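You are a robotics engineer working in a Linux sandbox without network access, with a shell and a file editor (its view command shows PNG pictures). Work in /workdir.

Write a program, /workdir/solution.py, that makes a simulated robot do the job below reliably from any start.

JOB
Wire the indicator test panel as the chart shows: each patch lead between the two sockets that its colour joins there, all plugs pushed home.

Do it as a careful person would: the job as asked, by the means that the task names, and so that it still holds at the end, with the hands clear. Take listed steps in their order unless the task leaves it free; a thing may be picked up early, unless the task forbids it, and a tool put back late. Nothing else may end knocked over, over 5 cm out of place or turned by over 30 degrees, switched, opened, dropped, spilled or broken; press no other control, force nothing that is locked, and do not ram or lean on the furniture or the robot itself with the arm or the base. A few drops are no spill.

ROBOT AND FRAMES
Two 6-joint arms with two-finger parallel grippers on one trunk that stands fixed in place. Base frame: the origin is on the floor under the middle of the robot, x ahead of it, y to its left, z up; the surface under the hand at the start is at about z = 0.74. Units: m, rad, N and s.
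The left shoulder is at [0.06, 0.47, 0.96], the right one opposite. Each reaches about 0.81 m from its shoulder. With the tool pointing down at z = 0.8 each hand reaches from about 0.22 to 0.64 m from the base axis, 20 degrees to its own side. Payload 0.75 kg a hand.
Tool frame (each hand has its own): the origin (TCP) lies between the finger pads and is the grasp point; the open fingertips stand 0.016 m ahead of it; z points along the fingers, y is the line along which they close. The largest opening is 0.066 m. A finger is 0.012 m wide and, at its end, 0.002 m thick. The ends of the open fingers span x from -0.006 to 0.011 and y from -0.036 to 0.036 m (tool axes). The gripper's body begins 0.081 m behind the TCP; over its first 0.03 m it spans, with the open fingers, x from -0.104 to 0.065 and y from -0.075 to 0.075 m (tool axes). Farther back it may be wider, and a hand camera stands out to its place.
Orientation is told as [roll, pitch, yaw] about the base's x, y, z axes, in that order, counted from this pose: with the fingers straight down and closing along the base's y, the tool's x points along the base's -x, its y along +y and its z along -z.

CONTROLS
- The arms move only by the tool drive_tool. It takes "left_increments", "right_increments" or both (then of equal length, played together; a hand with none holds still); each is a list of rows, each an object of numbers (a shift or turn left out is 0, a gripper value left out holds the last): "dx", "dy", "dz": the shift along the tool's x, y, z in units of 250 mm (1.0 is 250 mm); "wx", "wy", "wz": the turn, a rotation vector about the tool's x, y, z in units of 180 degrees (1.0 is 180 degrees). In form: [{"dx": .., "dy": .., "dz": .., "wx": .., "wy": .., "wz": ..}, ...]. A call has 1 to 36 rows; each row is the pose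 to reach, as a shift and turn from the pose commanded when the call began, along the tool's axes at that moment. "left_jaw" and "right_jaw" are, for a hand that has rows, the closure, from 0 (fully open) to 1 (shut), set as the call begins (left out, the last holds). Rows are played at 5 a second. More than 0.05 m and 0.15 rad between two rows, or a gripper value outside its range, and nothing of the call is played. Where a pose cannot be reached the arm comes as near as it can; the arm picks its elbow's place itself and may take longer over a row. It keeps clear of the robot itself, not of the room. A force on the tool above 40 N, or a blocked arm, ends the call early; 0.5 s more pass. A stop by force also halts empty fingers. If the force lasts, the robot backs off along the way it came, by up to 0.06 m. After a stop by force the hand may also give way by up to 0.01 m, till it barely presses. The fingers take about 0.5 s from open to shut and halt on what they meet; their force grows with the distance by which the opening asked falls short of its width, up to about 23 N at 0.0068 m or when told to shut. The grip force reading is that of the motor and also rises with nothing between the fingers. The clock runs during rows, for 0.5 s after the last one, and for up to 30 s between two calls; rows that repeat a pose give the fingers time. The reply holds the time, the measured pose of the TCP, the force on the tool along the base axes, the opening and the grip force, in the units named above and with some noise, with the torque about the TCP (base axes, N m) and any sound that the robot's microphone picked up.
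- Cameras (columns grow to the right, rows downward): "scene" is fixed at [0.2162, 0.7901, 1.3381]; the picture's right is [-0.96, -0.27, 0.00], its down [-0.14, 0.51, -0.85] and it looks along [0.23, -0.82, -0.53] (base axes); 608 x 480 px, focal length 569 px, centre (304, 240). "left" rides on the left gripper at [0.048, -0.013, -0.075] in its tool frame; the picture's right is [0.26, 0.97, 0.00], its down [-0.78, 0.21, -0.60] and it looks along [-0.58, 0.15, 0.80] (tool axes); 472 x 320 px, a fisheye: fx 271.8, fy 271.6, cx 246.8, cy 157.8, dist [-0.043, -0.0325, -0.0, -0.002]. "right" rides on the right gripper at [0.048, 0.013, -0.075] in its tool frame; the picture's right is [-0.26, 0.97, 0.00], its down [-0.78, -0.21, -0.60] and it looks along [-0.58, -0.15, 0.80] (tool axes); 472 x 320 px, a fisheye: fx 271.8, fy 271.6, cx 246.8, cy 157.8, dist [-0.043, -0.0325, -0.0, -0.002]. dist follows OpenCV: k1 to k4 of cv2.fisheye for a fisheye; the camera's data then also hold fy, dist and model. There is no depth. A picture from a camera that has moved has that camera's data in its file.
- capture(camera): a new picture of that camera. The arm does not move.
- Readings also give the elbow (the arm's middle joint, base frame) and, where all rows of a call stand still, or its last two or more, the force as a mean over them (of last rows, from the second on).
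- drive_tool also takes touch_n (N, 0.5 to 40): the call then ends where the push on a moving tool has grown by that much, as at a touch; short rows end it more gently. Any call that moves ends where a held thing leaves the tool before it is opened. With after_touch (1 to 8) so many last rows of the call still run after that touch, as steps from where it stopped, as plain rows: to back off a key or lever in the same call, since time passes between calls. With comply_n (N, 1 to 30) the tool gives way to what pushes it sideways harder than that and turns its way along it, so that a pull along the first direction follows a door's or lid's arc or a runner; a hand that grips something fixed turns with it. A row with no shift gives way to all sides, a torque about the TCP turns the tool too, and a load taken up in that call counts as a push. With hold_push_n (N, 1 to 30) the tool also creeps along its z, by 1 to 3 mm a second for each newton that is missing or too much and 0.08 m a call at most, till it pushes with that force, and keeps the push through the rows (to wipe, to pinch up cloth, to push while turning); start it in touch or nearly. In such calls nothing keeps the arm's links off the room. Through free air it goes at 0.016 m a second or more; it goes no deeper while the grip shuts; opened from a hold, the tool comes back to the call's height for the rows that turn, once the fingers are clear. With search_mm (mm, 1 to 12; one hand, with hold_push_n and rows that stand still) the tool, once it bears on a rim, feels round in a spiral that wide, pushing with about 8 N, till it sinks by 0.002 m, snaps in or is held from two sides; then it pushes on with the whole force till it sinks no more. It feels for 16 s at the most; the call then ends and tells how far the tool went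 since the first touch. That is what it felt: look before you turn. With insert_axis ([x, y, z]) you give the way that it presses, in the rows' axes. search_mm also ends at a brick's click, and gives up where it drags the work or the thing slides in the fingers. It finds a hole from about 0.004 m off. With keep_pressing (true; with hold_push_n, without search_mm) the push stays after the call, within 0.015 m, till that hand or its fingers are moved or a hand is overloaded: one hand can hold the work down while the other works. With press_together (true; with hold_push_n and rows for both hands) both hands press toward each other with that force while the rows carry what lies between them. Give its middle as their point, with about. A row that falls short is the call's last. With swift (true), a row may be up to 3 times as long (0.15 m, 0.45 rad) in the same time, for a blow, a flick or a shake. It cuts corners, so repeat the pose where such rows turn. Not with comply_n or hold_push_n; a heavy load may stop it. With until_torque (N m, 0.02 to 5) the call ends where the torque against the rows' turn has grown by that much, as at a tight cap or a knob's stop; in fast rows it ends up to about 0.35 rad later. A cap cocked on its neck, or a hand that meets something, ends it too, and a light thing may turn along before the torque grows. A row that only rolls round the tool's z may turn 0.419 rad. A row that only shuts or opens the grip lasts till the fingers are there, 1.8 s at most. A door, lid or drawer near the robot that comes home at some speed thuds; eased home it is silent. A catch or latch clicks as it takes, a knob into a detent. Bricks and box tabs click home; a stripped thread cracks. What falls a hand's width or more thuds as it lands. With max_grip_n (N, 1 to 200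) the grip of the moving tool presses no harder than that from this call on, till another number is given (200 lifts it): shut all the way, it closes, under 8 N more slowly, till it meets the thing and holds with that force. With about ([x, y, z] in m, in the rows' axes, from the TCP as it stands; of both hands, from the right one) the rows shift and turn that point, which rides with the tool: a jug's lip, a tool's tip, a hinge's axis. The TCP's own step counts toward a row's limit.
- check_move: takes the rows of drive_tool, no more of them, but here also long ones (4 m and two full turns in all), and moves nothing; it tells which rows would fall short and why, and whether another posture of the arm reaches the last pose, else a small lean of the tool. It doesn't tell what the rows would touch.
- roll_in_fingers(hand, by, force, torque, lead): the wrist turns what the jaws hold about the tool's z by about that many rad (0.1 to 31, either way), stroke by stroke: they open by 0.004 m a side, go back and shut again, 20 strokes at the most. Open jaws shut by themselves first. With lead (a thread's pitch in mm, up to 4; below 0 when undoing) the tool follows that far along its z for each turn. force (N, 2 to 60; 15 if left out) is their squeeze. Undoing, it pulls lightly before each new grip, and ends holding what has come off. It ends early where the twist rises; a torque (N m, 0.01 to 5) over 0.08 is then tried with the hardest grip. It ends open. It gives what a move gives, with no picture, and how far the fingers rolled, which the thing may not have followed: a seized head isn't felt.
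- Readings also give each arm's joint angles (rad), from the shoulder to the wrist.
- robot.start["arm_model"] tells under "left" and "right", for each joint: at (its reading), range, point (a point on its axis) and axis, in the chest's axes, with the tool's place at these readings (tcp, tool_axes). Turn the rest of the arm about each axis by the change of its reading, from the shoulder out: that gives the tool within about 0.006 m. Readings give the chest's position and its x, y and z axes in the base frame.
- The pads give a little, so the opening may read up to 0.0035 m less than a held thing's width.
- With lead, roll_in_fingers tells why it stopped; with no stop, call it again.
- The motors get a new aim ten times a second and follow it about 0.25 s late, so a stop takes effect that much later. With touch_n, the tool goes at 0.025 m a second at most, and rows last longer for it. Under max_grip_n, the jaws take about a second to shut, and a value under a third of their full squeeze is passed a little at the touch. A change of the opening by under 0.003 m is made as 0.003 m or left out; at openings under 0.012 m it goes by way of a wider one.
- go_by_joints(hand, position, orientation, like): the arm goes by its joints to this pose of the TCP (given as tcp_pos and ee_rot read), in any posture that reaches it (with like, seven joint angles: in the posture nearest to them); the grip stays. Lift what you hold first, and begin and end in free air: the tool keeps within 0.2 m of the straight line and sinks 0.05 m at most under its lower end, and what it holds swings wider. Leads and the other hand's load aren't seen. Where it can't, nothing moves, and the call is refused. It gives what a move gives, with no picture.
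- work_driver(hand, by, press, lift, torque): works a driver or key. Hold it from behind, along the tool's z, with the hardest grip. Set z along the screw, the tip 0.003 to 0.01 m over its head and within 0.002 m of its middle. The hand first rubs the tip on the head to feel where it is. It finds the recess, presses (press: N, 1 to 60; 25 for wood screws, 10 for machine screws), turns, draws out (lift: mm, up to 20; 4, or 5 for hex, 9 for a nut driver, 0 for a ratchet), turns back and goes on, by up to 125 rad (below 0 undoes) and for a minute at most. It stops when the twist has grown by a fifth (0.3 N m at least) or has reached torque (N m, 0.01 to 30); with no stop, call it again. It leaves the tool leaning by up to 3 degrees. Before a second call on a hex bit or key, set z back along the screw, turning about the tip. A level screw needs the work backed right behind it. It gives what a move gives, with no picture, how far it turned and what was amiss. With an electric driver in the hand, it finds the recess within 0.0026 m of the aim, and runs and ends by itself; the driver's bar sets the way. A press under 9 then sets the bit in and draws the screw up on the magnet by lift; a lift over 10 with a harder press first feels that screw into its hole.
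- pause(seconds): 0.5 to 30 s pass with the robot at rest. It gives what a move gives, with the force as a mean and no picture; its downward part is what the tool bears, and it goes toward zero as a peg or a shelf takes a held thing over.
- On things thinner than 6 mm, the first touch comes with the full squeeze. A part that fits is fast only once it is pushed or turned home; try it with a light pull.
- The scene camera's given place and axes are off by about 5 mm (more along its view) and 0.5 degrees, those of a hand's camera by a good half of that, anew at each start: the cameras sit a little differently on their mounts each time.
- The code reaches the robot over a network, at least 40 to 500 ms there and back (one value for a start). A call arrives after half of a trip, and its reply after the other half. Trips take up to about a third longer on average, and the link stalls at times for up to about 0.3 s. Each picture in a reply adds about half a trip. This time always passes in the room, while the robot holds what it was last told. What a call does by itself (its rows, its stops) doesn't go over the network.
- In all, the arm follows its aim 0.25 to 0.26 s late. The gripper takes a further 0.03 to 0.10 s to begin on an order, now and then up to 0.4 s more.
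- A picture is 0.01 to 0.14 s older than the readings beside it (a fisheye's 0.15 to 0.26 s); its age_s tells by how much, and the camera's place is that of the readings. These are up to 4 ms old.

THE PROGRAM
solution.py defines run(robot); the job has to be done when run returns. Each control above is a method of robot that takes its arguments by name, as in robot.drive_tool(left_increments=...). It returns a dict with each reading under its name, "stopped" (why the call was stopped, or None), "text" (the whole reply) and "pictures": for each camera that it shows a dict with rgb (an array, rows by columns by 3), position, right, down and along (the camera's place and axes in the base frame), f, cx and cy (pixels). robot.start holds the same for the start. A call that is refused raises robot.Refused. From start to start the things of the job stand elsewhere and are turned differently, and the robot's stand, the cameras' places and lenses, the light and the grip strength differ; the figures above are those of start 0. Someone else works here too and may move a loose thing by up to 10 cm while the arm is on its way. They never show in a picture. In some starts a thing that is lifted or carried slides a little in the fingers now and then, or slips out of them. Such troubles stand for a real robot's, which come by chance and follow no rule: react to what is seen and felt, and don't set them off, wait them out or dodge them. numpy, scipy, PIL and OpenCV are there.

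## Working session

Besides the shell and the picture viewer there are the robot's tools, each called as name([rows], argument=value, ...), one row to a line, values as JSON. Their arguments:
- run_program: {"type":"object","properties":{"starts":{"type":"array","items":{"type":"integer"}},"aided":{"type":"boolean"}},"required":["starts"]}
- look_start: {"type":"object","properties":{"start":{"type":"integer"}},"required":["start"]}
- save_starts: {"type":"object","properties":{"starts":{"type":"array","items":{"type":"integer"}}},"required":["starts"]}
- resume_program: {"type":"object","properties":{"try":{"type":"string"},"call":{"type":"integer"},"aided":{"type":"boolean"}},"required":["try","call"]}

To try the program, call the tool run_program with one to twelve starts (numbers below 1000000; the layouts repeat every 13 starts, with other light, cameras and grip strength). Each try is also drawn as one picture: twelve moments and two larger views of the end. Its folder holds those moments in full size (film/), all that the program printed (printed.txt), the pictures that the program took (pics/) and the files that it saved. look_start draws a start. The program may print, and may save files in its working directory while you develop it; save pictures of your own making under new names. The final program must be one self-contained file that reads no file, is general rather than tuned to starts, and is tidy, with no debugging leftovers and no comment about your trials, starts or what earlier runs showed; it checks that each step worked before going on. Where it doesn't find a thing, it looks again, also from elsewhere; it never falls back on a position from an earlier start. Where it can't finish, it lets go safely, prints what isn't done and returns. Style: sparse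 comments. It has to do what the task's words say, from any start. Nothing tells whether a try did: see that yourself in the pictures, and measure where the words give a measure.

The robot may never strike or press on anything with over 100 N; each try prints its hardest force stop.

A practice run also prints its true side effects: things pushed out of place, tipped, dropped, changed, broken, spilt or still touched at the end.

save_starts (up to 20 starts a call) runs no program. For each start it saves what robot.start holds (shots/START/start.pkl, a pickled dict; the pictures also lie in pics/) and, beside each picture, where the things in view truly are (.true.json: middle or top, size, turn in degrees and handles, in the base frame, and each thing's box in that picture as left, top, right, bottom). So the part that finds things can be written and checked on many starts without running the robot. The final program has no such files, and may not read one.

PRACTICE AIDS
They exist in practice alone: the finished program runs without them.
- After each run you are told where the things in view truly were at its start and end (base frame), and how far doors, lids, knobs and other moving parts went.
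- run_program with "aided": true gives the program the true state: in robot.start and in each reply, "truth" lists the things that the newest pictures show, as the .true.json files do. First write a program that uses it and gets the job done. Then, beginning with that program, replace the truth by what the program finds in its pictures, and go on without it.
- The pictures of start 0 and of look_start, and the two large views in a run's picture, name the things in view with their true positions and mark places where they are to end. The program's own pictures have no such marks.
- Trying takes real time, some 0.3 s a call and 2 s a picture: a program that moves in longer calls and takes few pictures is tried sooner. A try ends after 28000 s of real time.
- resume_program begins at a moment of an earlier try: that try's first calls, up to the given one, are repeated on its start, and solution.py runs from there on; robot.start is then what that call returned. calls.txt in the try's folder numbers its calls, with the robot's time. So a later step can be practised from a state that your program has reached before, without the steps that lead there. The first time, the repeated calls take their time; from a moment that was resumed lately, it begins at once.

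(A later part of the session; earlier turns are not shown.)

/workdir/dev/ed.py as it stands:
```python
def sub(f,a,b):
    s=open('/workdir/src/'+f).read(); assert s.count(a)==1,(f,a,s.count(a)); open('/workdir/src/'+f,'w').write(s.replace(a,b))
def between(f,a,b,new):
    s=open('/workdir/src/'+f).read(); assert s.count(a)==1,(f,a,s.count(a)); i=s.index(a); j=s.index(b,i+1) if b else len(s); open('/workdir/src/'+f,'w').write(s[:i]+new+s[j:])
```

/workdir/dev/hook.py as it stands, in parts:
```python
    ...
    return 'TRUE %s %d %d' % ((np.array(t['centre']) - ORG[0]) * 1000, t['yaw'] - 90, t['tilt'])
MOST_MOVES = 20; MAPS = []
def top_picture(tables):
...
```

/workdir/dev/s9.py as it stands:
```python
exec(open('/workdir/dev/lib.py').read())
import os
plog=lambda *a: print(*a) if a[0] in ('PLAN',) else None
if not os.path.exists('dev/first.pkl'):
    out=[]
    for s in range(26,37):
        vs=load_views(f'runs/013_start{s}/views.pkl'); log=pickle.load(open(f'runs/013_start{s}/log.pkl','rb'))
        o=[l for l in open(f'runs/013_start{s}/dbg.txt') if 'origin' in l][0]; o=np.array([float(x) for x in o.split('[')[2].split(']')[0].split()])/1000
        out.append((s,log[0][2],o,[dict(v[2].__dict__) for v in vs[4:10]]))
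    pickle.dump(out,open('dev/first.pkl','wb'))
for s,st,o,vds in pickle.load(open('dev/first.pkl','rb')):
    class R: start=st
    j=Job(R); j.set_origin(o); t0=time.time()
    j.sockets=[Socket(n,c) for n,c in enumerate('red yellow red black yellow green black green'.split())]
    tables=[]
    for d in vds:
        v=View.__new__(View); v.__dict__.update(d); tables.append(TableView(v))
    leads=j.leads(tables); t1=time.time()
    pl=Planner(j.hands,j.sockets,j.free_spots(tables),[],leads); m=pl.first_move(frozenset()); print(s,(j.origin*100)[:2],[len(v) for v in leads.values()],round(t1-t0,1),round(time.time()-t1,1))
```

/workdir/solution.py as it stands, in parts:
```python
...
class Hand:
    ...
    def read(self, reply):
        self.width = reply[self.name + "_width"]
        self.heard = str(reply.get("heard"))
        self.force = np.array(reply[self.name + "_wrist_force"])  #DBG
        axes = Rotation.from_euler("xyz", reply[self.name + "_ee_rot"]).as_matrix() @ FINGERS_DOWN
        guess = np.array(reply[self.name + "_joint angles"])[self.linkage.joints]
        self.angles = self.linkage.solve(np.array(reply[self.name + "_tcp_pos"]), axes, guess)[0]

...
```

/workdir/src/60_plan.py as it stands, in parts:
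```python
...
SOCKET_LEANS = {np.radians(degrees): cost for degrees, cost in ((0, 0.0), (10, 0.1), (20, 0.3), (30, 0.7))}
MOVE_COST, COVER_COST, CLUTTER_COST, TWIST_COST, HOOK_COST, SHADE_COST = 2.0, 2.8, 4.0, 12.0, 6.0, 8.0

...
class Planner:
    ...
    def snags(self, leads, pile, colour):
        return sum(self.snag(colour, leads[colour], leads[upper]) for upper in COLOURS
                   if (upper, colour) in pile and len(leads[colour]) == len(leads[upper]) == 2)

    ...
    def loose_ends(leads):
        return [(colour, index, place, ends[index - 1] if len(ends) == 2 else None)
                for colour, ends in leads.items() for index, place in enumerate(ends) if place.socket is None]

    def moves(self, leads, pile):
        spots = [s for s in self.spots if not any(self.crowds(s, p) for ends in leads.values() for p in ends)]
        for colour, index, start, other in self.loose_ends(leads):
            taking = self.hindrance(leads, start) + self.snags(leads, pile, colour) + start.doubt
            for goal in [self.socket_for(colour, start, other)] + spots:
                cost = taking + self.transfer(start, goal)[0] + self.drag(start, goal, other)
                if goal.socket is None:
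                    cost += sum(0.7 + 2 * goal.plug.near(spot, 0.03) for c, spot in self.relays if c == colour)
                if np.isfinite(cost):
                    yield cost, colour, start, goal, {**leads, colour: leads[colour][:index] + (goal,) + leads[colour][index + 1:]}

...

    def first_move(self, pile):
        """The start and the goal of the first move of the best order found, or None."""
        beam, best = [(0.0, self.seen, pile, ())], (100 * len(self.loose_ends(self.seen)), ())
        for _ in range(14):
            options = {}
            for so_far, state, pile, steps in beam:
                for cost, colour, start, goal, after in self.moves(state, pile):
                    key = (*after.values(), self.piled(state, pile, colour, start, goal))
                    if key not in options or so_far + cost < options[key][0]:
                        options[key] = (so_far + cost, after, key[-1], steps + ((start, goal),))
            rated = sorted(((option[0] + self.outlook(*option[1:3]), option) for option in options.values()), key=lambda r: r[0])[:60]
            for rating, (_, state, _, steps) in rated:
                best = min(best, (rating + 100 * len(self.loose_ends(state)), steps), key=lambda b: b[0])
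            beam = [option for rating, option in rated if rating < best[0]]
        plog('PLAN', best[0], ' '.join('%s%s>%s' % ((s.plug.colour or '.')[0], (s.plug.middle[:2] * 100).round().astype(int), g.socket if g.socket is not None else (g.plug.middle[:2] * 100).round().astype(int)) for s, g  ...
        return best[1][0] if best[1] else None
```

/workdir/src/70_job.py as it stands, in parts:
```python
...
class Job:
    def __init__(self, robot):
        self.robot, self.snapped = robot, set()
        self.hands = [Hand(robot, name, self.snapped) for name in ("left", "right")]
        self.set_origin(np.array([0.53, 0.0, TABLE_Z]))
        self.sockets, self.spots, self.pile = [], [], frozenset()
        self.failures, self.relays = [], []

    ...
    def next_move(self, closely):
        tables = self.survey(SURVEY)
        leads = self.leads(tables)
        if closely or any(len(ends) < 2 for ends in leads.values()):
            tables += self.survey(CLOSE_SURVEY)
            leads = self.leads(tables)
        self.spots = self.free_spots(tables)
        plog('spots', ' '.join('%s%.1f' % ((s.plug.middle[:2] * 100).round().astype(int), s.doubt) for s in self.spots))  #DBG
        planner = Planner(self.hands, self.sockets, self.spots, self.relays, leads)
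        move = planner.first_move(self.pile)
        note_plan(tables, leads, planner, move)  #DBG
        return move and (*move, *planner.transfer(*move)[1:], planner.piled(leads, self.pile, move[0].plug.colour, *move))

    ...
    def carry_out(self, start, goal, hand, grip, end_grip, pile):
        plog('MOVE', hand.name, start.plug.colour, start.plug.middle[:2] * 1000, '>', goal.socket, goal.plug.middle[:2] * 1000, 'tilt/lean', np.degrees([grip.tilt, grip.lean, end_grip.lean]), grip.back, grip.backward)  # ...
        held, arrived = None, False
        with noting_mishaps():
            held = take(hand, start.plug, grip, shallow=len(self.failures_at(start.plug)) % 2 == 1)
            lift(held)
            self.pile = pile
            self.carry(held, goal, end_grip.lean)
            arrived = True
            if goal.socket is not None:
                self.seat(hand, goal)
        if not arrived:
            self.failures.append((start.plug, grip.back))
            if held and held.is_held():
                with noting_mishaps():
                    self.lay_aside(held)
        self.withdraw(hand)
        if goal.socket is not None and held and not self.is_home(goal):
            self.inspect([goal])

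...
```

```bash
cd /workdir; python3 - <<'E'
exec(open('/workdir/dev/ed.py').read())
f='60_plan.py'
sub(f,'MOVE_COST, COVER_COST, CLUTTER_COST, TWIST_COST, HOOK_COST, SHADE_COST = 2.0, 2.8, 4.0, 12.0, 6.0, 8.0','MOVE_COST, SWITCH_COST, COVER_COST, CLUTTER_COST = 2.0, 1.2, 2.8, 4.0\nTWIST_COST, HOOK_COST, SHADE_COST = 12.0, 6.0, 8.0')
sub(f,'''    def moves(self, leads, pile):
''','''    def moves(self, leads, pile, last):
        begun = any(colour == last for colour, *_ in self.loose_ends(leads))
''')
sub(f,'''self.snags(leads, pile, colour) + start.doubt
''','''self.snags(leads, pile, colour) + start.doubt + SWITCH_COST * (begun and colour != last)
''')
sub(f,'def first_move(self, pile):','def first_move(self, pile, last):')
sub(f,'[(0.0, self.seen, pile, ())]','[(0.0, self.seen, pile, last, ())]')
sub(f,'for so_far, state, pile, steps in beam','for so_far, state, pile, last, steps in beam')
sub(f,'self.moves(state, pile):','self.moves(state, pile, last):')
sub(f,'after, key[-1], steps +','after, key[-1], colour, steps +')
sub(f,'(_, state, _, steps) in rated','(_, state, *_, steps) in rated')
f='70_job.py'
sub(f,'self.sockets, self.spots, self.pile = [], [], frozenset()','self.sockets, self.spots, self.pile, self.last = [], [], frozenset(), None')
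sub(f,'first_move(self.pile)','first_move(self.pile, self.last)')
sub(f,'self.pile = pile\n','self.pile, self.last = pile, start.plug.colour\n')
E
sed -i 's/first_move(frozenset())/first_move(frozenset(),None)/' dev/s9.py; python3 dev/s9.py | sed 's/  */ /g; s/\[ /[/g; s/np.float64//g' | grep PLAN; sed -i 's/MOST_MOVES = 20/MOST_MOVES = 24/' dev/hook.py; dev/build.sh ""; python3 -m pyflakes solution.py 2>&1 | head
```

```text
PLAN 37.49731519765978 r[-9 4]>0 r[-16 -2]>2 y[-8 -17]>[-16 2] y[-11 -21]>[-17 -7] .[-17 -7]>4 .[-16 2]>1 g[-14 -10]>7 g[-9 -6]>5 b[-15 14]>[-17 -7] b[-14 19]>3 .[-17 -7]>6
PLAN 40.04289949022045 g[-6 -13]>7 g[-7 -8]>5 y[-14 -14]>[-16 2] y[-13 -18]>4 .[-16 2]>1 b[-8 21]>[-16 -5] b[-5 25]>3 .[-16 -5]>6 r[-12 6]>0 r[-11 0]>2
PLAN 43.095489706702146 r[-13 7]>0 r[-13 2]>2 y[-5 -23]>[-16 -11] y[-5 -28]>[-16 -16] g[-9 -11]>7 g[-7 -6]>5 .[-16 -11]>[-17 4] .[-16 -16]>4 .[-17 4]>1 b[-8 21]>[-19 -4] b[-8 26]>3 .[-19 -4]>6
PLAN 35.98770048873031 r[-11 4]>0 r[-12 -1]>2 g[-5 -14]>7 g[-5 -9]>5 b[-8 18]>[-16 -4] b[-8 23]>3 .[-16 -4]>6 y[-9 -20]>[-16 2] y[-10 -25]>4 .[-16 2]>1
PLAN 34.57863684226955 g[-12 -6]>7 g[-11 -1]>5 b[-13 19]>[-17 -3] b[-10 23]>3 .[-17 -3]>6 r[-11 11]>0 r[-13 6]>2 y[-11 -14]>[-22 6] y[-12 -19]>4 .[-22 6]>1
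PLAN 41.54126149654648 b[-5 14]>[-16 9] b[-5 20]>[-16 27] r[-7 5]>0 r[-6 0]>2 y[-7 -21]>[-16 2] y[-5 -26]>4 .[-16 2]>1 g[-8 -15]>7 g[-7 -10]>5 .[-16 9]>[-16 -5] .[-16 27]>3 .[-16 -5]>6
PLAN 36.149284214108945 g[-7 -8]>7 g[-7 -3]>5 y[-14 -15]>[-16 -5] .[-16 -5]>[-16 5] y[-12 -20]>4 .[-16 5]>1 b[-9 21]>[-16 -5] b[-8 26]>3 .[-16 -5]>6 r[-9 10]>0 r[-8 5]>2
PLAN 42.19467950843365 g[-10 -5]>7 g[-7 0]>5 b[-13 18]>[-16 -6] b[-13 23]>3 .[-16 -6]>6 r[-13 10]>0 r[-9 6]>2 y[-13 -19]>[-17 3] y[-13 -24]>4 .[-17 3]>1
PLAN 35.27492997536882 g[-11 -8]>7 g[-9 -3]>5 r[-12 9]>0 r[-13 5]>2 b[-13 14]>[-20 -7] y[-8 -23]>[-19 -1] y[-10 -28]>4 .[-19 -1]>1 b[-14 19]>3 .[-20 -7]>6
PLAN 32.48686160608363 r[-9 7]>0 r[-11 1]>2 g[-7 -14]>7 g[-6 -9]>5 b[-9 15]>[-11 -3] b[-10 20]>3 .[-11 -3]>6 y[-8 -23]>[-11 -3] y[-11 -27]>4 .[-11 -3]>1
PLAN 41.431399205480346 b[-16 16]>[-10 17] r[-11 8]>0 r[-10 3]>2 g[-8 -9]>7 g[-6 -4]>5 y[-13 -16]>[-19 0] .[-10 17]>[-16 -9] y[-15 -21]>4 .[-19 0]>1 b[-14 21]>3 .[-16 -9]>6
python3.13: No module named pyflakes
```

run_program(starts=[39,40,41,42,43,44,45,46,47,48,49,51], aided=true)

```text
start 39: the program ran to its end; ended at 1266 s after 885 calls; force stops 3, the hardest at 40 N; side effects: none; picture: runs/014_start39/film.png
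truly, at the start (base frame, m): red patch lead middle [0.305, 0.163, 0.742]; red banana plug middle [0.459, 0.145, 0.746], turned 83.0 degrees; red banana plug middle [0.39, 0.081, 0.746], turned 70.0 degrees; yellow patch lead middle [0.342, -0.025, 0.742]; yellow banana plug middle [0.471, -0.062, 0.746], turned 62.0 degrees; yellow banana plug middle [0.449, -0.108, 0.746], turned 61.0 degrees; black patch lead middle [0.277, 0.287, 0.742]; black banana plug middle [0.411, 0.298, 0.746], turned 84.0 degrees; black banana plug middle [0.406, 0.247, 0.746], turned 84.0 degrees; green patch lead middle [0.313, 0.061, 0.744]; green banana plug middle [0.463, 0.04, 0.746], turned 77.0 degrees; green banana plug middle [0.411, 0.007, 0.747], turned 84.0 degrees
truly, at the end (base frame, m): red patch lead middle [0.436, 0.227, 0.762]; red banana plug middle [0.54, 0.356, 0.78], turned 91.0 degrees; red banana plug middle [0.54, 0.212, 0.78], turned 90.0 degrees; yellow patch lead middle [0.42, 0.169, 0.762]; yellow banana plug middle [0.54, 0.289, 0.78], turned 90.0 degrees; yellow banana plug middle [0.54, 0.066, 0.78], turned 91.0 degrees; black patch lead middle [0.426, 0.059, 0.76]; black banana plug middle [0.54, 0.144, 0.78], turned 90.0 degrees; black banana plug middle [0.54, -0.078, 0.78], turned 90.0 degrees; green patch lead middle [0.412, -0.073, 0.758]; green banana plug middle [0.54, -0.001, 0.78], turned 90.0 degrees; green banana plug middle [0.54, -0.146, 0.78], turned 90.0 degrees
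Setback: the black plug doesn't sit clear in the fingers.
Setback: the left arm stopped: stopped in row 3 (left hand): the force on the tool passed its limit at 40 N (the readings are from after the stop); the commanded pose is now the measured one.
Setback: the left arm stopped: stopped in row 6 (left hand): the force on the tool passed its limit at 40 N (the readings are from after the stop); the commanded pose is now the measured one.
Setback: the left arm stopped: stopped in row 3 (left hand): the held thing left the tool; the commanded pose is now the measured one.
All four leads are wired as the chart shows, and all plugs are home.

start 40: the program ran to its end; ended at 1435 s after 963 calls; force stops 2, the hardest at 40 N; side effects: none; picture: runs/014_start40/film.png
truly, at the start (base frame, m): red patch lead middle [0.313, 0.061, 0.742]; red banana plug middle [0.438, 0.111, 0.746], turned 101.0 degrees; red banana plug middle [0.447, 0.06, 0.746], turned 101.0 degrees; yellow patch lead middle [0.296, -0.15, 0.743]; yellow banana plug middle [0.41, -0.08, 0.746], turned 109.0 degrees; yellow banana plug middle [0.429, -0.128, 0.746], turned 111.0 degrees; black patch lead middle [0.372, 0.348, 0.742]; black banana plug middle [0.5, 0.305, 0.746], turned 60.0 degrees; black banana plug middle [0.474, 0.26, 0.746], turned 60.0 degrees; green patch lead middle [0.362, -0.095, 0.742]; green banana plug middle [0.479, -0.028, 0.746], turned 109.0 degrees; green banana plug middle [0.496, -0.077, 0.746], turned 109.0 degrees
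truly, at the end (base frame, m): red patch lead middle [0.442, 0.173, 0.769]; red banana plug middle [0.54, 0.306, 0.78], turned 90.0 degrees; red banana plug middle [0.54, 0.161, 0.78], turned 91.0 degrees; yellow patch lead middle [0.428, 0.1, 0.759]; yellow banana plug middle [0.54, 0.238, 0.78], turned 90.0 degrees; yellow banana plug middle [0.54, 0.016, 0.78], turned 90.0 degrees; black patch lead middle [0.439, 0.024, 0.77]; black banana plug middle [0.54, -0.128, 0.78], turned -90.0 degrees; black banana plug middle [0.54, 0.094, 0.78], turned -90.0 degrees; green patch lead middle [0.411, -0.127, 0.759]; green banana plug middle [0.54, -0.052, 0.78], turned 91.0 degrees; green banana plug middle [0.539, -0.196, 0.78], turned 90.0 degrees
Setback: the right arm stopped: stopped in row 4 (right hand): the held thing left the tool; the commanded pose is now the measured one.
Setback: the left arm stopped: stopped in row 3 (left hand): the held thing left the tool; the commanded pose is now the measured one.
Setback: the left arm stopped: stopped in row 4 (left hand): the held thing left the tool; the commanded pose is now the measured one.
Setback: the right arm stopped: stopped in row 3 (right hand): the held thing left the tool; the commanded pose is now the measured one.
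Setback: the left arm stopped: stopped in row 11 (left hand): the force on the tool passed its limit at 40 N (the readings are from after the stop); the commanded pose is now the measured one.
Setback: the left arm didn't get where it was sent.
Setback: the left arm didn't get where it was sent.
Setback: the left arm stopped: stopped in row 3 (left hand): the held thing left the tool; the commanded pose is now the measured one.
Setback: the left arm stopped: stopped in row 20 (left hand): the force on the tool passed its limit at 40 N (the readings are from after the stop); the commanded pose is now the measured one.
All four leads are wired as the chart shows, and all plugs are home.

start 41: the program ran to its end; ended at 1218 s after 869 calls; force stops 15, the hardest at 58 N; side effects: none; picture: runs/014_start41/film.png
truly, at the start (base frame, m): red patch lead middle [0.292, 0.134, 0.742]; red banana plug middle [0.42, 0.177, 0.746], turned 97.0 degrees; red banana plug middle [0.426, 0.125, 0.746], turned 96.0 degrees; yellow patch lead middle [0.371, -0.143, 0.742]; yellow banana plug middle [0.504, -0.122, 0.746], turned 88.0 degrees; yellow banana plug middle [0.502, -0.174, 0.746], turned 88.0 degrees; black patch lead middle [0.344, 0.342, 0.742]; black banana plug middle [0.477, 0.363, 0.746], turned 88.0 degrees; black banana plug middle [0.475, 0.311, 0.746], turned 88.0 degrees; green patch lead middle [0.354, 0.073, 0.744]; green banana plug middle [0.486, 0.045, 0.746], turned 68.0 degrees; green banana plug middle [0.466, -0.003, 0.746], turned 67.0 degrees
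truly, at the end (base frame, m): red patch lead middle [0.412, 0.275, 0.76]; red banana plug middle [0.54, 0.356, 0.78], turned 90.0 degrees; red banana plug middle [0.54, 0.212, 0.78], turned 90.0 degrees; yellow patch lead middle [0.421, 0.169, 0.756]; yellow banana plug middle [0.54, 0.288, 0.78], turned 90.0 degrees; yellow banana plug middle [0.54, 0.066, 0.78], turned 90.0 degrees; black patch lead middle [0.367, 0.266, 0.744]; black banana plug middle [0.512, 0.378, 0.747], turned 113.0 degrees; black banana plug middle [0.384, 0.076, 0.748], turned 38.0 degrees; green patch lead middle [0.443, -0.018, 0.759]; green banana plug middle [0.54, -0.001, 0.78], turned 90.0 degrees; green banana plug middle [0.54, -0.146, 0.78], turned 89.0 degrees
passed its limit at 47 N (the readings are from after the stop); the commanded pose is now the measured one.
Setback: the left arm stopped: stopped in row 4 (left hand): the force on the tool passed its limit at 51 N (the readings are from after the stop); the commanded pose is now the measured one.
Setback: the left arm stopped: stopped in row 4 (left hand): the force on the tool passed its limit at 49 N (the readings are from after the stop); the commanded pose is now the measured one.
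Setback: the left arm stopped: stopped in row 3 (left hand): the force on the tool passed its limit at 58 N (the readings are from after the stop); the commanded pose is now the measured one.
Setback: the left arm stopped: stopped in row 2 (left hand): the force on the tool passed its limit at 43 N (the readings are from after the stop); the commanded pose is now the measured one.
Setback: the left arm stopped: stopped in row 4 (left hand): the force on the tool passed its limit at 49 N (the readings are from after the stop); the commanded pose is now the measured one.
Setback: the left arm stopped: stopped in row 3 (left hand): the force on the tool passed its limit at 51 N (the readings are from after the stop); the commanded pose is now the measured one.
Setback: the left arm stopped: stopped in row 4 (left hand): the force on the tool passed its limit at 48 N (the readings are from after the stop); the commanded pose is now the measured one.
Setback: the left arm stopped: stopped in row 3 (left hand): the force on the tool passed its limit at 48 N (the readings are from after the stop); the commanded pose is now the measured one.
Setback: the left arm stopped: stopped in row 4 (left hand): the force on the tool passed its limit at 48 N (the readings are from after the stop); the commanded pose is now the measured one.
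Setback: the left arm stopped: stopped in row 4 (left hand): the force on the tool passed its limit at 52 N (the readings are from after the stop); the commanded pose is now the measured one.
Setback: the left arm stopped: stopped in row 3 (left hand): the force on the tool passed its limit at 47 N (the readings are from after the stop); the commanded pose is now the measured one.
Setback: the left arm stopped: stopped in row 4 (left hand): the force on the tool passed its limit at 49 N (the readings are from after the stop); the commanded pose is now the measured one.
Not done: the black plug isn't in BATTERY -.
Not done: the black plug isn't in LAMP -.

start 42: the program ran to its end; ended at 1272 s after 854 calls; force stops 3, the hardest at 40 N; side effects: none; picture: runs/014_start42/film.png
truly, at the start (base frame, m): red patch lead middle [0.306, 0.088, 0.742]; red banana plug middle [0.44, 0.1, 0.746], turned 84.0 degrees; red banana plug middle [0.435, 0.048, 0.746], turned 84.0 degrees; yellow patch lead middle [0.327, -0.151, 0.742]; yellow banana plug middle [0.461, -0.146, 0.746], turned 81.0 degrees; yellow banana plug middle [0.453, -0.197, 0.746], turned 81.0 degrees; black patch lead middle [0.343, 0.247, 0.742]; black banana plug middle [0.473, 0.285, 0.746], turned 95.0 degrees; black banana plug middle [0.477, 0.233, 0.746], turned 95.0 degrees; green patch lead middle [0.372, -0.047, 0.742]; green banana plug middle [0.506, -0.037, 0.746], turned 83.0 degrees; green banana plug middle [0.5, -0.089, 0.746], turned 83.0 degrees
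truly, at the end (base frame, m): red patch lead middle [0.415, 0.222, 0.753]; red banana plug middle [0.54, 0.306, 0.78], turned 90.0 degrees; red banana plug middle [0.539, 0.161, 0.78], turned 90.0 degrees; yellow patch lead middle [0.441, 0.084, 0.762]; yellow banana plug middle [0.54, 0.238, 0.78], turned 90.0 degrees; yellow banana plug middle [0.539, 0.016, 0.78], turned 90.0 degrees; black patch lead middle [0.421, -0.008, 0.76]; black banana plug middle [0.54, 0.093, 0.78], turned 91.0 degrees; black banana plug middle [0.54, -0.129, 0.78], turned 90.0 degrees; green patch lead middle [0.444, -0.062, 0.761]; green banana plug middle [0.539, -0.051, 0.78], turned 90.0 degrees; green banana plug middle [0.54, -0.196, 0.78], turned 89.0 degrees
Setback: the left arm stopped: stopped in row 4 (left hand): the force on the tool passed its limit at 40 N (the readings are from after the stop); the commanded pose is now the measured one.
Setback: the right arm stopped: stopped in row 6 (right hand): the force on the tool passed its limit at 40 N (the readings are from after the stop); the commanded pose is now the measured one.
Setback: the left arm stopped: stopped in row 16 (left hand): the force on the tool passed its limit at 40 N (the readings are from after the stop); the commanded pose is now the measured one.
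Setback: the left arm stopped: stopped in row 1 (left hand): the held thing left the tool; the commanded pose is now the measured one.
Setback: the fingers didn't close on the black plug alone.
All four leads are wired as the chart shows, and all plugs are home.

start 43: the program ran to its end; ended at 1085 s after 766 calls; force stops 2, the hardest at 40 N; side effects: none; picture: runs/014_start43/film.png
truly, at the start (base frame, m): red patch lead middle [0.317, 0.243, 0.742]; red banana plug middle [0.448, 0.212, 0.746], turned 64.0 degrees; red banana plug middle [0.427, 0.165, 0.746], turned 64.0 degrees; yellow patch lead middle [0.314, -0.017, 0.742]; yellow banana plug middle [0.448, -0.032, 0.746], turned 73.0 degrees; yellow banana plug middle [0.432, -0.082, 0.746], turned 72.0 degrees; black patch lead middle [0.309, 0.346, 0.742]; black banana plug middle [0.45, 0.337, 0.746], turned 83.0 degrees; black banana plug middle [0.423, 0.291, 0.746], turned 76.0 degrees; green patch lead middle [0.312, 0.095, 0.742]; green banana plug middle [0.447, 0.092, 0.746], turned 78.0 degrees; green banana plug middle [0.436, 0.041, 0.746], turned 78.0 degrees
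truly, at the end (base frame, m): red patch lead middle [0.411, 0.287, 0.76]; red banana plug middle [0.539, 0.357, 0.78], turned 90.0 degrees; red banana plug middle [0.539, 0.212, 0.78], turned 90.0 degrees; yellow patch lead middle [0.455, 0.148, 0.772]; yellow banana plug middle [0.54, 0.289, 0.78], turned -90.0 degrees; yellow banana plug middle [0.539, 0.067, 0.78], turned 89.0 degrees; black patch lead middle [0.419, 0.034, 0.759]; black banana plug middle [0.54, 0.144, 0.78], turned 90.0 degrees; black banana plug middle [0.54, -0.078, 0.78], turned 89.0 degrees; green patch lead middle [0.463, -0.002, 0.76]; green banana plug middle [0.539, -0.001, 0.78], turned 90.0 degrees; green banana plug middle [0.54, -0.146, 0.78], turned 89.0 degrees
Setback: the left arm stopped: stopped in row 20 (left hand): the force on the tool passed its limit at 40 N (the readings are from after the stop); the commanded pose is now the measured one.
Setback: the yellow plug doesn't sit clear in the fingers.
Setback: the left arm stopped: stopped in row 15 (left hand): the force on the tool passed its limit at 40 N (the readings are from after the stop); the commanded pose is now the measured one.
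All four leads are wired as the chart shows, and all plugs are home.

start 44: the program ran to its end; ended at 1483 s after 842 calls; force stops 0; side effects: none; picture: runs/014_start44/film.png
truly, at the start (base frame, m): red patch lead middle [0.357, -0.034, 0.742]; red banana plug middle [0.485, 0.008, 0.746], turned 97.0 degrees; red banana plug middle [0.491, -0.044, 0.746], turned 97.0 degrees; yellow patch lead middle [0.367, -0.324, 0.742]; yellow banana plug middle [0.482, -0.253, 0.746], turned 110.0 degrees; yellow banana plug middle [0.5, -0.302, 0.746], turned 110.0 degrees; black patch lead middle [0.368, 0.125, 0.742]; black banana plug middle [0.501, 0.151, 0.746], turned 90.0 degrees; black banana plug middle [0.501, 0.099, 0.746], turned 90.0 degrees; green patch lead middle [0.348, -0.142, 0.742]; green banana plug middle [0.483, -0.146, 0.746], turned 77.0 degrees; green banana plug middle [0.471, -0.196, 0.746], turned 77.0 degrees
truly, at the end (base frame, m): red patch lead middle [0.412, 0.135, 0.758]; red banana plug middle [0.54, 0.206, 0.78], turned 90.0 degrees; red banana plug middle [0.54, 0.062, 0.78], turned 90.0 degrees; yellow patch lead middle [0.423, 0.009, 0.758]; yellow banana plug middle [0.539, 0.138, 0.78], turned 90.0 degrees; yellow banana plug middle [0.54, -0.083, 0.78], turned 90.0 degrees; black patch lead middle [0.418, -0.118, 0.76]; black banana plug middle [0.54, -0.007, 0.78], turned 90.0 degrees; black banana plug middle [0.54, -0.228, 0.78], turned 90.0 degrees; green patch lead middle [0.412, -0.227, 0.758]; green banana plug middle [0.54, -0.152, 0.78], turned 90.0 degrees; green banana plug middle [0.54, -0.296, 0.78], turned 90.0 degrees
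Setback: the left arm stopped: stopped in row 3 (left hand): the held thing left the tool; the commanded pose is now the measured one.
Setback: the left arm didn't get where it was sent.
Setback: the black plug doesn't sit clear in the fingers.
All four leads are wired as the chart shows, and all plugs are home.

start 45: the program ran to its end; ended at 1161 s after 735 calls; force stops 5, the hardest at 42 N; side effects: none; picture: runs/014_start45/film.png
truly, at the start (base frame, m): red patch lead middle [0.342, 0.098, 0.743]; red banana plug middle [0.467, 0.158, 0.746], turned 104.0 degrees; red banana plug middle [0.472, 0.105, 0.746], turned 106.0 degrees; yellow patch lead middle [0.298, -0.153, 0.742]; yellow banana plug middle [0.419, -0.093, 0.746], turned 105.0 degrees; yellow banana plug middle [0.432, -0.143, 0.746], turned 105.0 degrees; black patch lead middle [0.343, 0.327, 0.742]; black banana plug middle [0.477, 0.31, 0.746], turned 72.0 degrees; black banana plug middle [0.461, 0.261, 0.746], turned 72.0 degrees; green patch lead middle [0.354, 0.014, 0.743]; green banana plug middle [0.485, 0.026, 0.746], turned 84.0 degrees; green banana plug middle [0.486, -0.026, 0.746], turned 84.0 degrees
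truly, at the end (base frame, m): red patch lead middle [0.485, 0.158, 0.769]; red banana plug middle [0.54, 0.306, 0.78], turned 91.0 degrees; red banana plug middle [0.539, 0.161, 0.78], turned 91.0 degrees; yellow patch lead middle [0.427, 0.1, 0.76]; yellow banana plug middle [0.539, 0.238, 0.78], turned 91.0 degrees; yellow banana plug middle [0.535, 0.017, 0.78], turned 91.0 degrees; black patch lead middle [0.298, 0.167, 0.742]; black banana plug middle [0.404, 0.324, 0.747], turned 134.0 degrees; black banana plug middle [0.408, 0.025, 0.747], turned 62.0 degrees; green patch lead middle [0.506, -0.045, 0.772]; green banana plug middle [0.54, -0.051, 0.78], turned 89.0 degrees; green banana plug middle [0.54, -0.196, 0.78], turned 89.0 degrees
truly, parts that move: door lever turns from 0 (shut) to 40 (open) degrees: -0 at the start, -0 to -0 on the way, -0 at the end
Setback: the right arm stopped: stopped in row 4 (right hand): the force on the tool passed its limit at 40 N (the readings are from after the stop); the commanded pose is now the measured one.
Setback: the left arm stopped: stopped in row 4 (left hand): the force on the tool passed its limit at 42 N (the readings are from after the stop); the commanded pose is now the measured one.
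Setback: the left arm stopped: stopped in row 14 (left hand): the force on the tool passed its limit at 40 N (the readings are from after the stop); the commanded pose is now the measured one.
Setback: the left arm stopped: stopped in row 4 (left hand): the force on the tool passed its limit at 40 N (the readings are from after the stop); the commanded pose is now the measured one.
Setback: the left arm didn't get where it was sent.
Setback: a place is out of the left arm's reach.
Setback: the left arm didn't get where it was sent.
Setback: the left arm didn't get where it was sent.
Setback: the left arm didn't get where it was sent.
Setback: the left arm didn't get where it was sent.
Setback: the left arm didn't get where it was sent.
Setback: the left arm didn't get where it was sent.
Setback: the left arm didn't get where it was sent.
Setback: the left arm didn't get where it was sent.
Setback: the left arm didn't get where it was sent.
Setback: the left arm didn't get where it was sent.
Setback: the left arm didn't get where it was sent.
Setback: the left arm didn't get where it was sent.
Setback: the left arm didn't get where it was sent.
Not done: no lead is wired, since the left arm didn't get where it was sent.

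start 46: the program ran to its end; ended at 1263 s after 798 calls; force stops 1, the hardest at 40 N; side effects: none; picture: runs/014_start46/film.png
truly, at the start (base frame, m): red patch lead middle [0.341, 0.058, 0.744]; red banana plug middle [0.427, 0.161, 0.747], turned 127.0 degrees; red banana plug middle [0.467, 0.112, 0.747], turned 121.0 degrees; yellow patch lead middle [0.292, -0.174, 0.742]; yellow banana plug middle [0.421, -0.135, 0.746], turned 96.0 degrees; yellow banana plug middle [0.426, -0.187, 0.746], turned 96.0 degrees; black patch lead middle [0.295, 0.246, 0.742]; black banana plug middle [0.423, 0.288, 0.746], turned 97.0 degrees; black banana plug middle [0.429, 0.236, 0.746], turned 97.0 degrees; green patch lead middle [0.355, 0.094, 0.743]; green banana plug middle [0.484, 0.052, 0.746], turned 61.0 degrees; green banana plug middle [0.458, 0.007, 0.747], turned 61.0 degrees
truly, at the end (base frame, m): red patch lead middle [0.462, 0.165, 0.762]; red banana plug middle [0.54, 0.307, 0.78], turned 90.0 degrees; red banana plug middle [0.54, 0.161, 0.78], turned 90.0 degrees; yellow patch lead middle [0.419, 0.126, 0.761]; yellow banana plug middle [0.54, 0.239, 0.78], turned 90.0 degrees; yellow banana plug middle [0.54, 0.017, 0.78], turned 90.0 degrees; black patch lead middle [0.419, -0.017, 0.759]; black banana plug middle [0.54, 0.094, 0.78], turned 90.0 degrees; black banana plug middle [0.54, -0.128, 0.78], turned 90.0 degrees; green patch lead middle [0.479, -0.047, 0.769]; green banana plug middle [0.54, -0.051, 0.78], turned 89.0 degrees; green banana plug middle [0.54, -0.196, 0.78], turned 89.0 degrees
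Setback: the left arm stopped: stopped in row 4 (left hand): the force on the tool passed its limit at 40 N (the readings are from after the stop); the commanded pose is now the measured one.
Setback: the left arm stopped: stopped in row 2 (left hand): the held thing left the tool; the commanded pose is now the measured one.
Setback: the left arm stopped: stopped in row 19 (left hand): the held thing left the tool; the commanded pose is now the measured one.
Setback: the left arm stopped: stopped in row 3 (left hand): the held thing left the tool; the commanded pose is now the measured one.
All four leads are wired as the chart shows, and all plugs are home.

start 47: the program ran to its end; ended at 2210 s after 1236 calls; force stops 16, the hardest at 40 N; side effects: none; picture: runs/014_start47/film.png
truly, at the start (base frame, m): red patch lead middle [0.296, 0.143, 0.743]; red banana plug middle [0.432, 0.145, 0.746], turned 83.0 degrees; red banana plug middle [0.42, 0.104, 0.746], turned 85.0 degrees; yellow patch lead middle [0.347, -0.15, 0.742]; yellow banana plug middle [0.479, -0.179, 0.746], turned 67.0 degrees; yellow banana plug middle [0.458, -0.226, 0.746], turned 67.0 degrees; black patch lead middle [0.286, 0.201, 0.744]; black banana plug middle [0.412, 0.247, 0.746], turned 100.0 degrees; black banana plug middle [0.421, 0.198, 0.746], turned 95.0 degrees; green patch lead middle [0.336, 0.06, 0.743]; green banana plug middle [0.465, 0.021, 0.746], turned 61.0 degrees; green banana plug middle [0.441, -0.026, 0.746], turned 62.0 degrees
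truly, at the end (base frame, m): red patch lead middle [0.492, 0.154, 0.763]; red banana plug middle [0.54, 0.306, 0.78], turned 91.0 degrees; red banana plug middle [0.54, 0.161, 0.78], turned 91.0 degrees; yellow patch lead middle [0.418, 0.127, 0.76]; yellow banana plug middle [0.54, 0.238, 0.78], turned 90.0 degrees; yellow banana plug middle [0.54, 0.017, 0.78], turned 90.0 degrees; black patch lead middle [0.419, -0.018, 0.758]; black banana plug middle [0.54, 0.094, 0.78], turned 90.0 degrees; black banana plug middle [0.54, -0.128, 0.78], turned 90.0 degrees; green patch lead middle [0.473, -0.051, 0.759]; green banana plug middle [0.54, -0.051, 0.78], turned 89.0 degrees; green banana plug middle [0.54, -0.196, 0.78], turned 89.0 degrees
rm stopped: stopped in row 20 (right hand): the force on the tool passed its limit at 40 N (the readings are from after the stop); the commanded pose is now the measured one.
Setback: the left arm stopped: stopped in row 2 (left hand): the held thing left the tool; the commanded pose is now the measured one.
Setback: the left arm stopped: stopped in row 19 (left hand): the force on the tool passed its limit at 40 N (the readings are from after the stop); the commanded pose is now the measured one.
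Setback: the left arm stopped: stopped in row 15 (left hand): the force on the tool passed its limit at 40 N (the readings are from after the stop); the commanded pose is now the measured one.
Setback: the left arm stopped: stopped in row 10 (left hand): the force on the tool passed its limit at 40 N (the readings are from after the stop); the commanded pose is now the measured one.
Setback: the left arm stopped: stopped in row 11 (left hand): the force on the tool passed its limit at 40 N (the readings are from after the stop); the commanded pose is now the measured one.
Setback: the left arm stopped: stopped in row 11 (left hand): the force on the tool passed its limit at 40 N (the readings are from after the stop); the commanded pose is now the measured one.
Setback: the left arm stopped: stopped in row 14 (left hand): the force on the tool passed its limit at 40 N (the readings are from after the stop); the commanded pose is now the measured one.
Setback: the left arm stopped: stopped in row 20 (left hand): the force on the tool passed its limit at 40 N (the readings are from after the stop); the commanded pose is now the measured one.
Setback: the left arm stopped: stopped in row 20 (left hand): the force on the tool passed its limit at 40 N (the readings are from after the stop); the commanded pose is now the measured one.
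Setback: the left arm stopped: stopped in row 3 (left hand): the force on the tool passed its limit at 40 N (the readings are from after the stop); the commanded pose is now the measured one.
Setback: the left arm stopped: stopped in row 20 (left hand): the force on the tool passed its limit at 40 N (the readings are from after the stop); the commanded pose is now the measured one.
Setback: the left arm stopped: stopped in row 3 (left hand): the force on the tool passed its limit at 40 N (the readings are from after the stop); the commanded pose is now the measured one.
All four leads are wired as the chart shows, and all plugs are home.

start 48: the program ran to its end; ended at 1274 s after 853 calls; force stops 1, the hardest at 40 N; side effects: none; picture: runs/014_start48/film.png
truly, at the start (base frame, m): red patch lead middle [0.273, -0.026, 0.743]; red banana plug middle [0.412, 0.028, 0.746], turned 108.0 degrees; red banana plug middle [0.393, -0.039, 0.746], turned 100.0 degrees; yellow patch lead middle [0.302, -0.224, 0.742]; yellow banana plug middle [0.427, -0.274, 0.746], turned 57.0 degrees; yellow banana plug middle [0.399, -0.318, 0.746], turned 57.0 degrees; black patch lead middle [0.276, 0.108, 0.742]; black banana plug middle [0.403, 0.154, 0.746], turned 99.0 degrees; black banana plug middle [0.411, 0.103, 0.746], turned 99.0 degrees; green patch lead middle [0.315, -0.115, 0.742]; green banana plug middle [0.449, -0.133, 0.746], turned 71.0 degrees; green banana plug middle [0.432, -0.182, 0.746], turned 71.0 degrees
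truly, at the end (base frame, m): red patch lead middle [0.363, 0.127, 0.757]; red banana plug middle [0.49, 0.207, 0.78], turned 90.0 degrees; red banana plug middle [0.49, 0.062, 0.78], turned 90.0 degrees; yellow patch lead middle [0.392, -0.02, 0.773]; yellow banana plug middle [0.489, 0.138, 0.78], turned 91.0 degrees; yellow banana plug middle [0.49, -0.083, 0.78], turned 90.0 degrees; black patch lead middle [0.38, -0.09, 0.763]; black banana plug middle [0.49, -0.006, 0.78], turned 90.0 degrees; black banana plug middle [0.49, -0.228, 0.78], turned 90.0 degrees; green patch lead middle [0.39, -0.168, 0.768]; green banana plug middle [0.49, -0.151, 0.78], turned 90.0 degrees; green banana plug middle [0.49, -0.296, 0.78], turned 89.0 degrees
Setback: the right arm stopped: stopped in row 4 (right hand): the force on the tool passed its limit at 40 N (the readings are from after the stop); the commanded pose is now the measured one.
Setback: the green plug has turned too far in the fingers.
Setback: the right arm stopped: stopped in row 3 (right hand): the held thing left the tool; the commanded pose is now the measured one.
All four leads are wired as the chart shows, and all plugs are home.

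start 49: the program ran to its end; ended at 1352 s after 898 calls; force stops 3, the hardest at 40 N; side effects: none; picture: runs/014_start49/film.png
truly, at the start (base frame, m): red patch lead middle [0.331, 0.047, 0.745]; red banana plug middle [0.446, 0.132, 0.746], turned 117.0 degrees; red banana plug middle [0.451, 0.082, 0.747], turned 122.0 degrees; yellow patch lead middle [0.297, -0.076, 0.742]; yellow banana plug middle [0.428, -0.106, 0.746], turned 66.0 degrees; yellow banana plug middle [0.407, -0.154, 0.746], turned 66.0 degrees; black patch lead middle [0.282, 0.299, 0.742]; black banana plug middle [0.412, 0.264, 0.746], turned 64.0 degrees; black banana plug middle [0.39, 0.217, 0.746], turned 64.0 degrees; green patch lead middle [0.37, 0.05, 0.742]; green banana plug middle [0.497, 0.011, 0.746], turned 64.0 degrees; green banana plug middle [0.475, -0.036, 0.746], turned 62.0 degrees
truly, at the end (base frame, m): red patch lead middle [0.428, 0.186, 0.762]; red banana plug middle [0.539, 0.306, 0.78], turned 90.0 degrees; red banana plug middle [0.54, 0.162, 0.78], turned 90.0 degrees; yellow patch lead middle [0.426, 0.099, 0.764]; yellow banana plug middle [0.539, 0.239, 0.78], turned 90.0 degrees; yellow banana plug middle [0.54, 0.016, 0.78], turned 90.0 degrees; black patch lead middle [0.432, 0.02, 0.762]; black banana plug middle [0.54, 0.094, 0.78], turned 90.0 degrees; black banana plug middle [0.54, -0.128, 0.78], turned 90.0 degrees; green patch lead middle [0.437, -0.066, 0.768]; green banana plug middle [0.539, -0.051, 0.78], turned 90.0 degrees; green banana plug middle [0.54, -0.196, 0.78], turned 89.0 degrees
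Setback: the right arm stopped: stopped in row 5 (right hand): the force on the tool passed its limit at 40 N (the readings are from after the stop); the commanded pose is now the measured one.
Setback: the left arm stopped: stopped in row 15 (left hand): the force on the tool passed its limit at 40 N (the readings are from after the stop); the commanded pose is now the measured one.
Setback: the right arm stopped: stopped in row 12 (right hand): the held thing left the tool; the commanded pose is now the measured one.
Setback: the left arm stopped: stopped in row 6 (left hand): the force on the tool passed its limit at 40 N (the readings are from after the stop); the commanded pose is now the measured one.
Setback: the yellow plug doesn't sit clear in the fingers.
All four leads are wired as the chart shows, and all plugs are home.

start 51: the program ran to its end; ended at 1689 s after 1052 calls; force stops 9, the hardest at 54 N; side effects: none; picture: runs/014_start51/film.png
truly, at the start (base frame, m): red patch lead middle [0.346, 0.093, 0.742]; red banana plug middle [0.481, 0.095, 0.746], turned 80.0 degrees; red banana plug middle [0.472, 0.044, 0.746], turned 80.0 degrees; yellow patch lead middle [0.283, -0.068, 0.742]; yellow banana plug middle [0.413, -0.106, 0.746], turned 63.0 degrees; yellow banana plug middle [0.389, -0.152, 0.746], turned 62.0 degrees; black patch lead middle [0.358, 0.363, 0.742]; black banana plug middle [0.486, 0.32, 0.746], turned 60.0 degrees; black banana plug middle [0.46, 0.275, 0.746], turned 60.0 degrees; green patch lead middle [0.366, -0.107, 0.747]; green banana plug middle [0.475, -0.028, 0.746], turned 113.0 degrees; green banana plug middle [0.494, -0.076, 0.746], turned 113.0 degrees
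truly, at the end (base frame, m): red patch lead middle [0.411, 0.231, 0.758]; red banana plug middle [0.54, 0.306, 0.78], turned 90.0 degrees; red banana plug middle [0.539, 0.162, 0.78], turned 90.0 degrees; yellow patch lead middle [0.418, 0.126, 0.761]; yellow banana plug middle [0.539, 0.239, 0.78], turned 90.0 degrees; yellow banana plug middle [0.539, 0.017, 0.78], turned 90.0 degrees; black patch lead middle [0.42, -0.009, 0.759]; black banana plug middle [0.54, 0.093, 0.78], turned 90.0 degrees; black banana plug middle [0.54, -0.128, 0.78], turned 90.0 degrees; green patch lead middle [0.435, -0.066, 0.764]; green banana plug middle [0.539, -0.052, 0.78], turned 90.0 degrees; green banana plug middle [0.54, -0.196, 0.78], turned 90.0 degrees
Setback: the left arm stopped: stopped in row 3 (left hand): the force on the tool passed its limit at 40 N (the readings are from after the stop); the commanded pose is now the measured one.
Setback: the right arm didn't get where it was sent.
Setback: the left arm didn't get where it was sent.
Setback: the right arm didn't get where it was sent.
Setback: the left arm stopped: stopped in row 3 (left hand): the held thing left the tool; the commanded pose is now the measured one.
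Setback: the left arm stopped: stopped in row 6 (left hand): the force on the tool passed its limit at 45 N (the readings are from after the stop); the commanded pose is now the measured one.
Setback: the left arm stopped: stopped in row 3 (left hand): the force on the tool passed its limit at 54 N (the readings are from after the stop); the commanded pose is now the measured one.
Setback: the left arm didn't get where it was sent.
Setback: the right arm stopped: stopped in row 2 (right hand): the held thing left the tool; the commanded pose is now the measured one.
Setback: the left arm stopped: stopped in row 9 (left hand): the force on the tool passed its limit at 40 N (the readings are from after the stop); the commanded pose is now the measured one.
Setback: the left arm stopped: stopped in row 6 (left hand): the force on the tool passed its limit at 40 N (the readings are from after the stop); the commanded pose is now the measured one.
Setback: the yellow plug doesn't sit clear in the fingers.
Setback: the left arm stopped: stopped in row 3 (left hand): the force on the tool passed its limit at 40 N (the readings are from after the stop); the commanded pose is now the measured one.
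Setback: the left arm stopped: stopped in row 1 (left hand): the held thing left the tool; the commanded pose is now the measured one.
All four leads are wired as the chart shows, and all plugs are home.
```

```bash
cd /workdir; cat dev/stops.py; grep -n "MOVE\|MISHAP" runs/014_start41/dbg.txt | sed 's/  */ /g; s/\[ /[/g' | cut -c1-150 | tail -32
```

```text
import sys,glob,re,collections
C=collections.Counter()
for f in sorted(glob.glob(f'/workdir/runs/{sys.argv[1]}_*/dbg.txt')):
    L=[l.rstrip() for l in open(f) if 'TEXT' not in l or 'heard' in l]
    for i,l in enumerate(L):
        if 'STOPPED' in l:
            prev=[x for x in L[max(0,i-6):i] if not re.search(r'\] +(go|look|pin) ',x)]
            p=prev[-1] if prev else L[i-1]
            kind='force' if 'force on' in l else 'left' if 'held thing' in l else 'blocked'
            k=re.sub(r'^\[\d+\] +','',p).split()[0]; C[kind,k]+=1
            if len(sys.argv)>2 and kind in sys.argv[2]: print(f.split('/')[-2][-2:],l.split()[0],re.search(r'row \d+',l).group(),re.sub(r' +',' ',p)[:95])
print(C)
483:[454] MOVE left yellow [-175.2 -149. ] > 4 [-14.5 -38.5] tilt/lean [20. -0. -10.] 0.013 False
555:[520] MOVE left black [-79.3 206.1] > None [-190. -25.] tilt/lean [15. -0. -0.] 0.013 False
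589:[554] MOVE left black [-41.8 271.6] > 3 [-14.5 38.5] tilt/lean [20. -0. -0.] 0.013 False
595:[559] MISHAP the left arm stopped: stopped in row 3 (left hand): the force on the tool passed its limit at 52 N (the readings are from after the s
607:[575] MOVE left black [-42. 271.5] > 3 [-14.5 38.5] tilt/lean [20. -0. -0.] 0.017 False
613:[580] MISHAP the left arm stopped: stopped in row 4 (left hand): the force on the tool passed its limit at 51 N (the readings are from after the s
625:[596] MOVE left black [-42.1 271.4] > 3 [-14.5 38.5] tilt/lean [20. -0. -0.] 0.021 False
631:[601] MISHAP the left arm stopped: stopped in row 4 (left hand): the force on the tool passed its limit at 47 N (the readings are from after the s
643:[617] MOVE left black [-42.3 271.4] > 3 [-14.5 38.5] tilt/lean [20. -0. -0.] 0.013 False
649:[622] MISHAP the left arm stopped: stopped in row 4 (left hand): the force on the tool passed its limit at 51 N (the readings are from after the s
661:[638] MOVE left black [-42.2 271.4] > 3 [-14.5 38.5] tilt/lean [20. -0. -0.] 0.017 False
667:[643] MISHAP the left arm stopped: stopped in row 4 (left hand): the force on the tool passed its limit at 49 N (the readings are from after the s
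679:[659] MOVE left black [-41.9 271.5] > 3 [-14.5 38.5] tilt/lean [20. -0. -0.] 0.009 False
685:[664] MISHAP the left arm stopped: stopped in row 3 (left hand): the force on the tool passed its limit at 58 N (the readings are from after the s
697:[680] MOVE left black [-42. 271.6] > 3 [-14.5 38.5] tilt/lean [20. -0. -0.] 0.009 False
703:[685] MISHAP the left arm stopped: stopped in row 2 (left hand): the force on the tool passed its limit at 43 N (the readings are from after the s
715:[701] MOVE left black [-42.1 271.5] > 3 [-14.5 38.5] tilt/lean [20. -0. -0.] 0.021 False
721:[706] MISHAP the left arm stopped: stopped in row 4 (left hand): the force on the tool passed its limit at 49 N (the readings are from after the s
733:[722] MOVE left black [-42.1 271.4] > 3 [-14.5 38.5] tilt/lean [20. -0. -0.] 0.013 False
739:[727] MISHAP the left arm stopped: stopped in row 3 (left hand): the force on the tool passed its limit at 51 N (the readings are from after the s
751:[743] MOVE left black [-41.9 271.6] > 3 [-14.5 38.5] tilt/lean [20. -0. -0.] 0.017 False
757:[748] MISHAP the left arm stopped: stopped in row 4 (left hand): the force on the tool passed its limit at 48 N (the readings are from after the s
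769:[764] MOVE left black [-41.9 271.6] > 3 [-14.5 38.5] tilt/lean [20. -0. -0.] 0.009 False
775:[769] MISHAP the left arm stopped: stopped in row 3 (left hand): the force on the tool passed its limit at 48 N (the readings are from after the s
787:[785] MOVE left black [-42. 271.6] > 3 [-14.5 38.5] tilt/lean [20. -0. -0.] 0.021 False
793:[790] MISHAP the left arm stopped: stopped in row 4 (left hand): the force on the tool passed its limit at 48 N (the readings are from after the s
805:[806] MOVE left black [-41.8 271.6] > 3 [-14.5 38.5] tilt/lean [20. -0. -0.] 0.013 False
811:[811] MISHAP the left arm stopped: stopped in row 4 (left hand): the force on the tool passed its limit at 52 N (the readings are from after the s
823:[827] MOVE left black [-42.1 271.4] > 3 [-14.5 38.5] tilt/lean [20. -0. -0.] 0.009 False
829:[832] MISHAP the left arm stopped: stopped in row 3 (left hand): the force on the tool passed its limit at 47 N (the readings are from after the s
841:[848] MOVE left black [-41.8 271.6] > 3 [-14.5 38.5] tilt/lean [20. -0. -0.] 0.017 False
847:[853] MISHAP the left arm stopped: stopped in row 4 (left hand): the force on the tool passed its limit at 49 N (the readings are from after the s
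```

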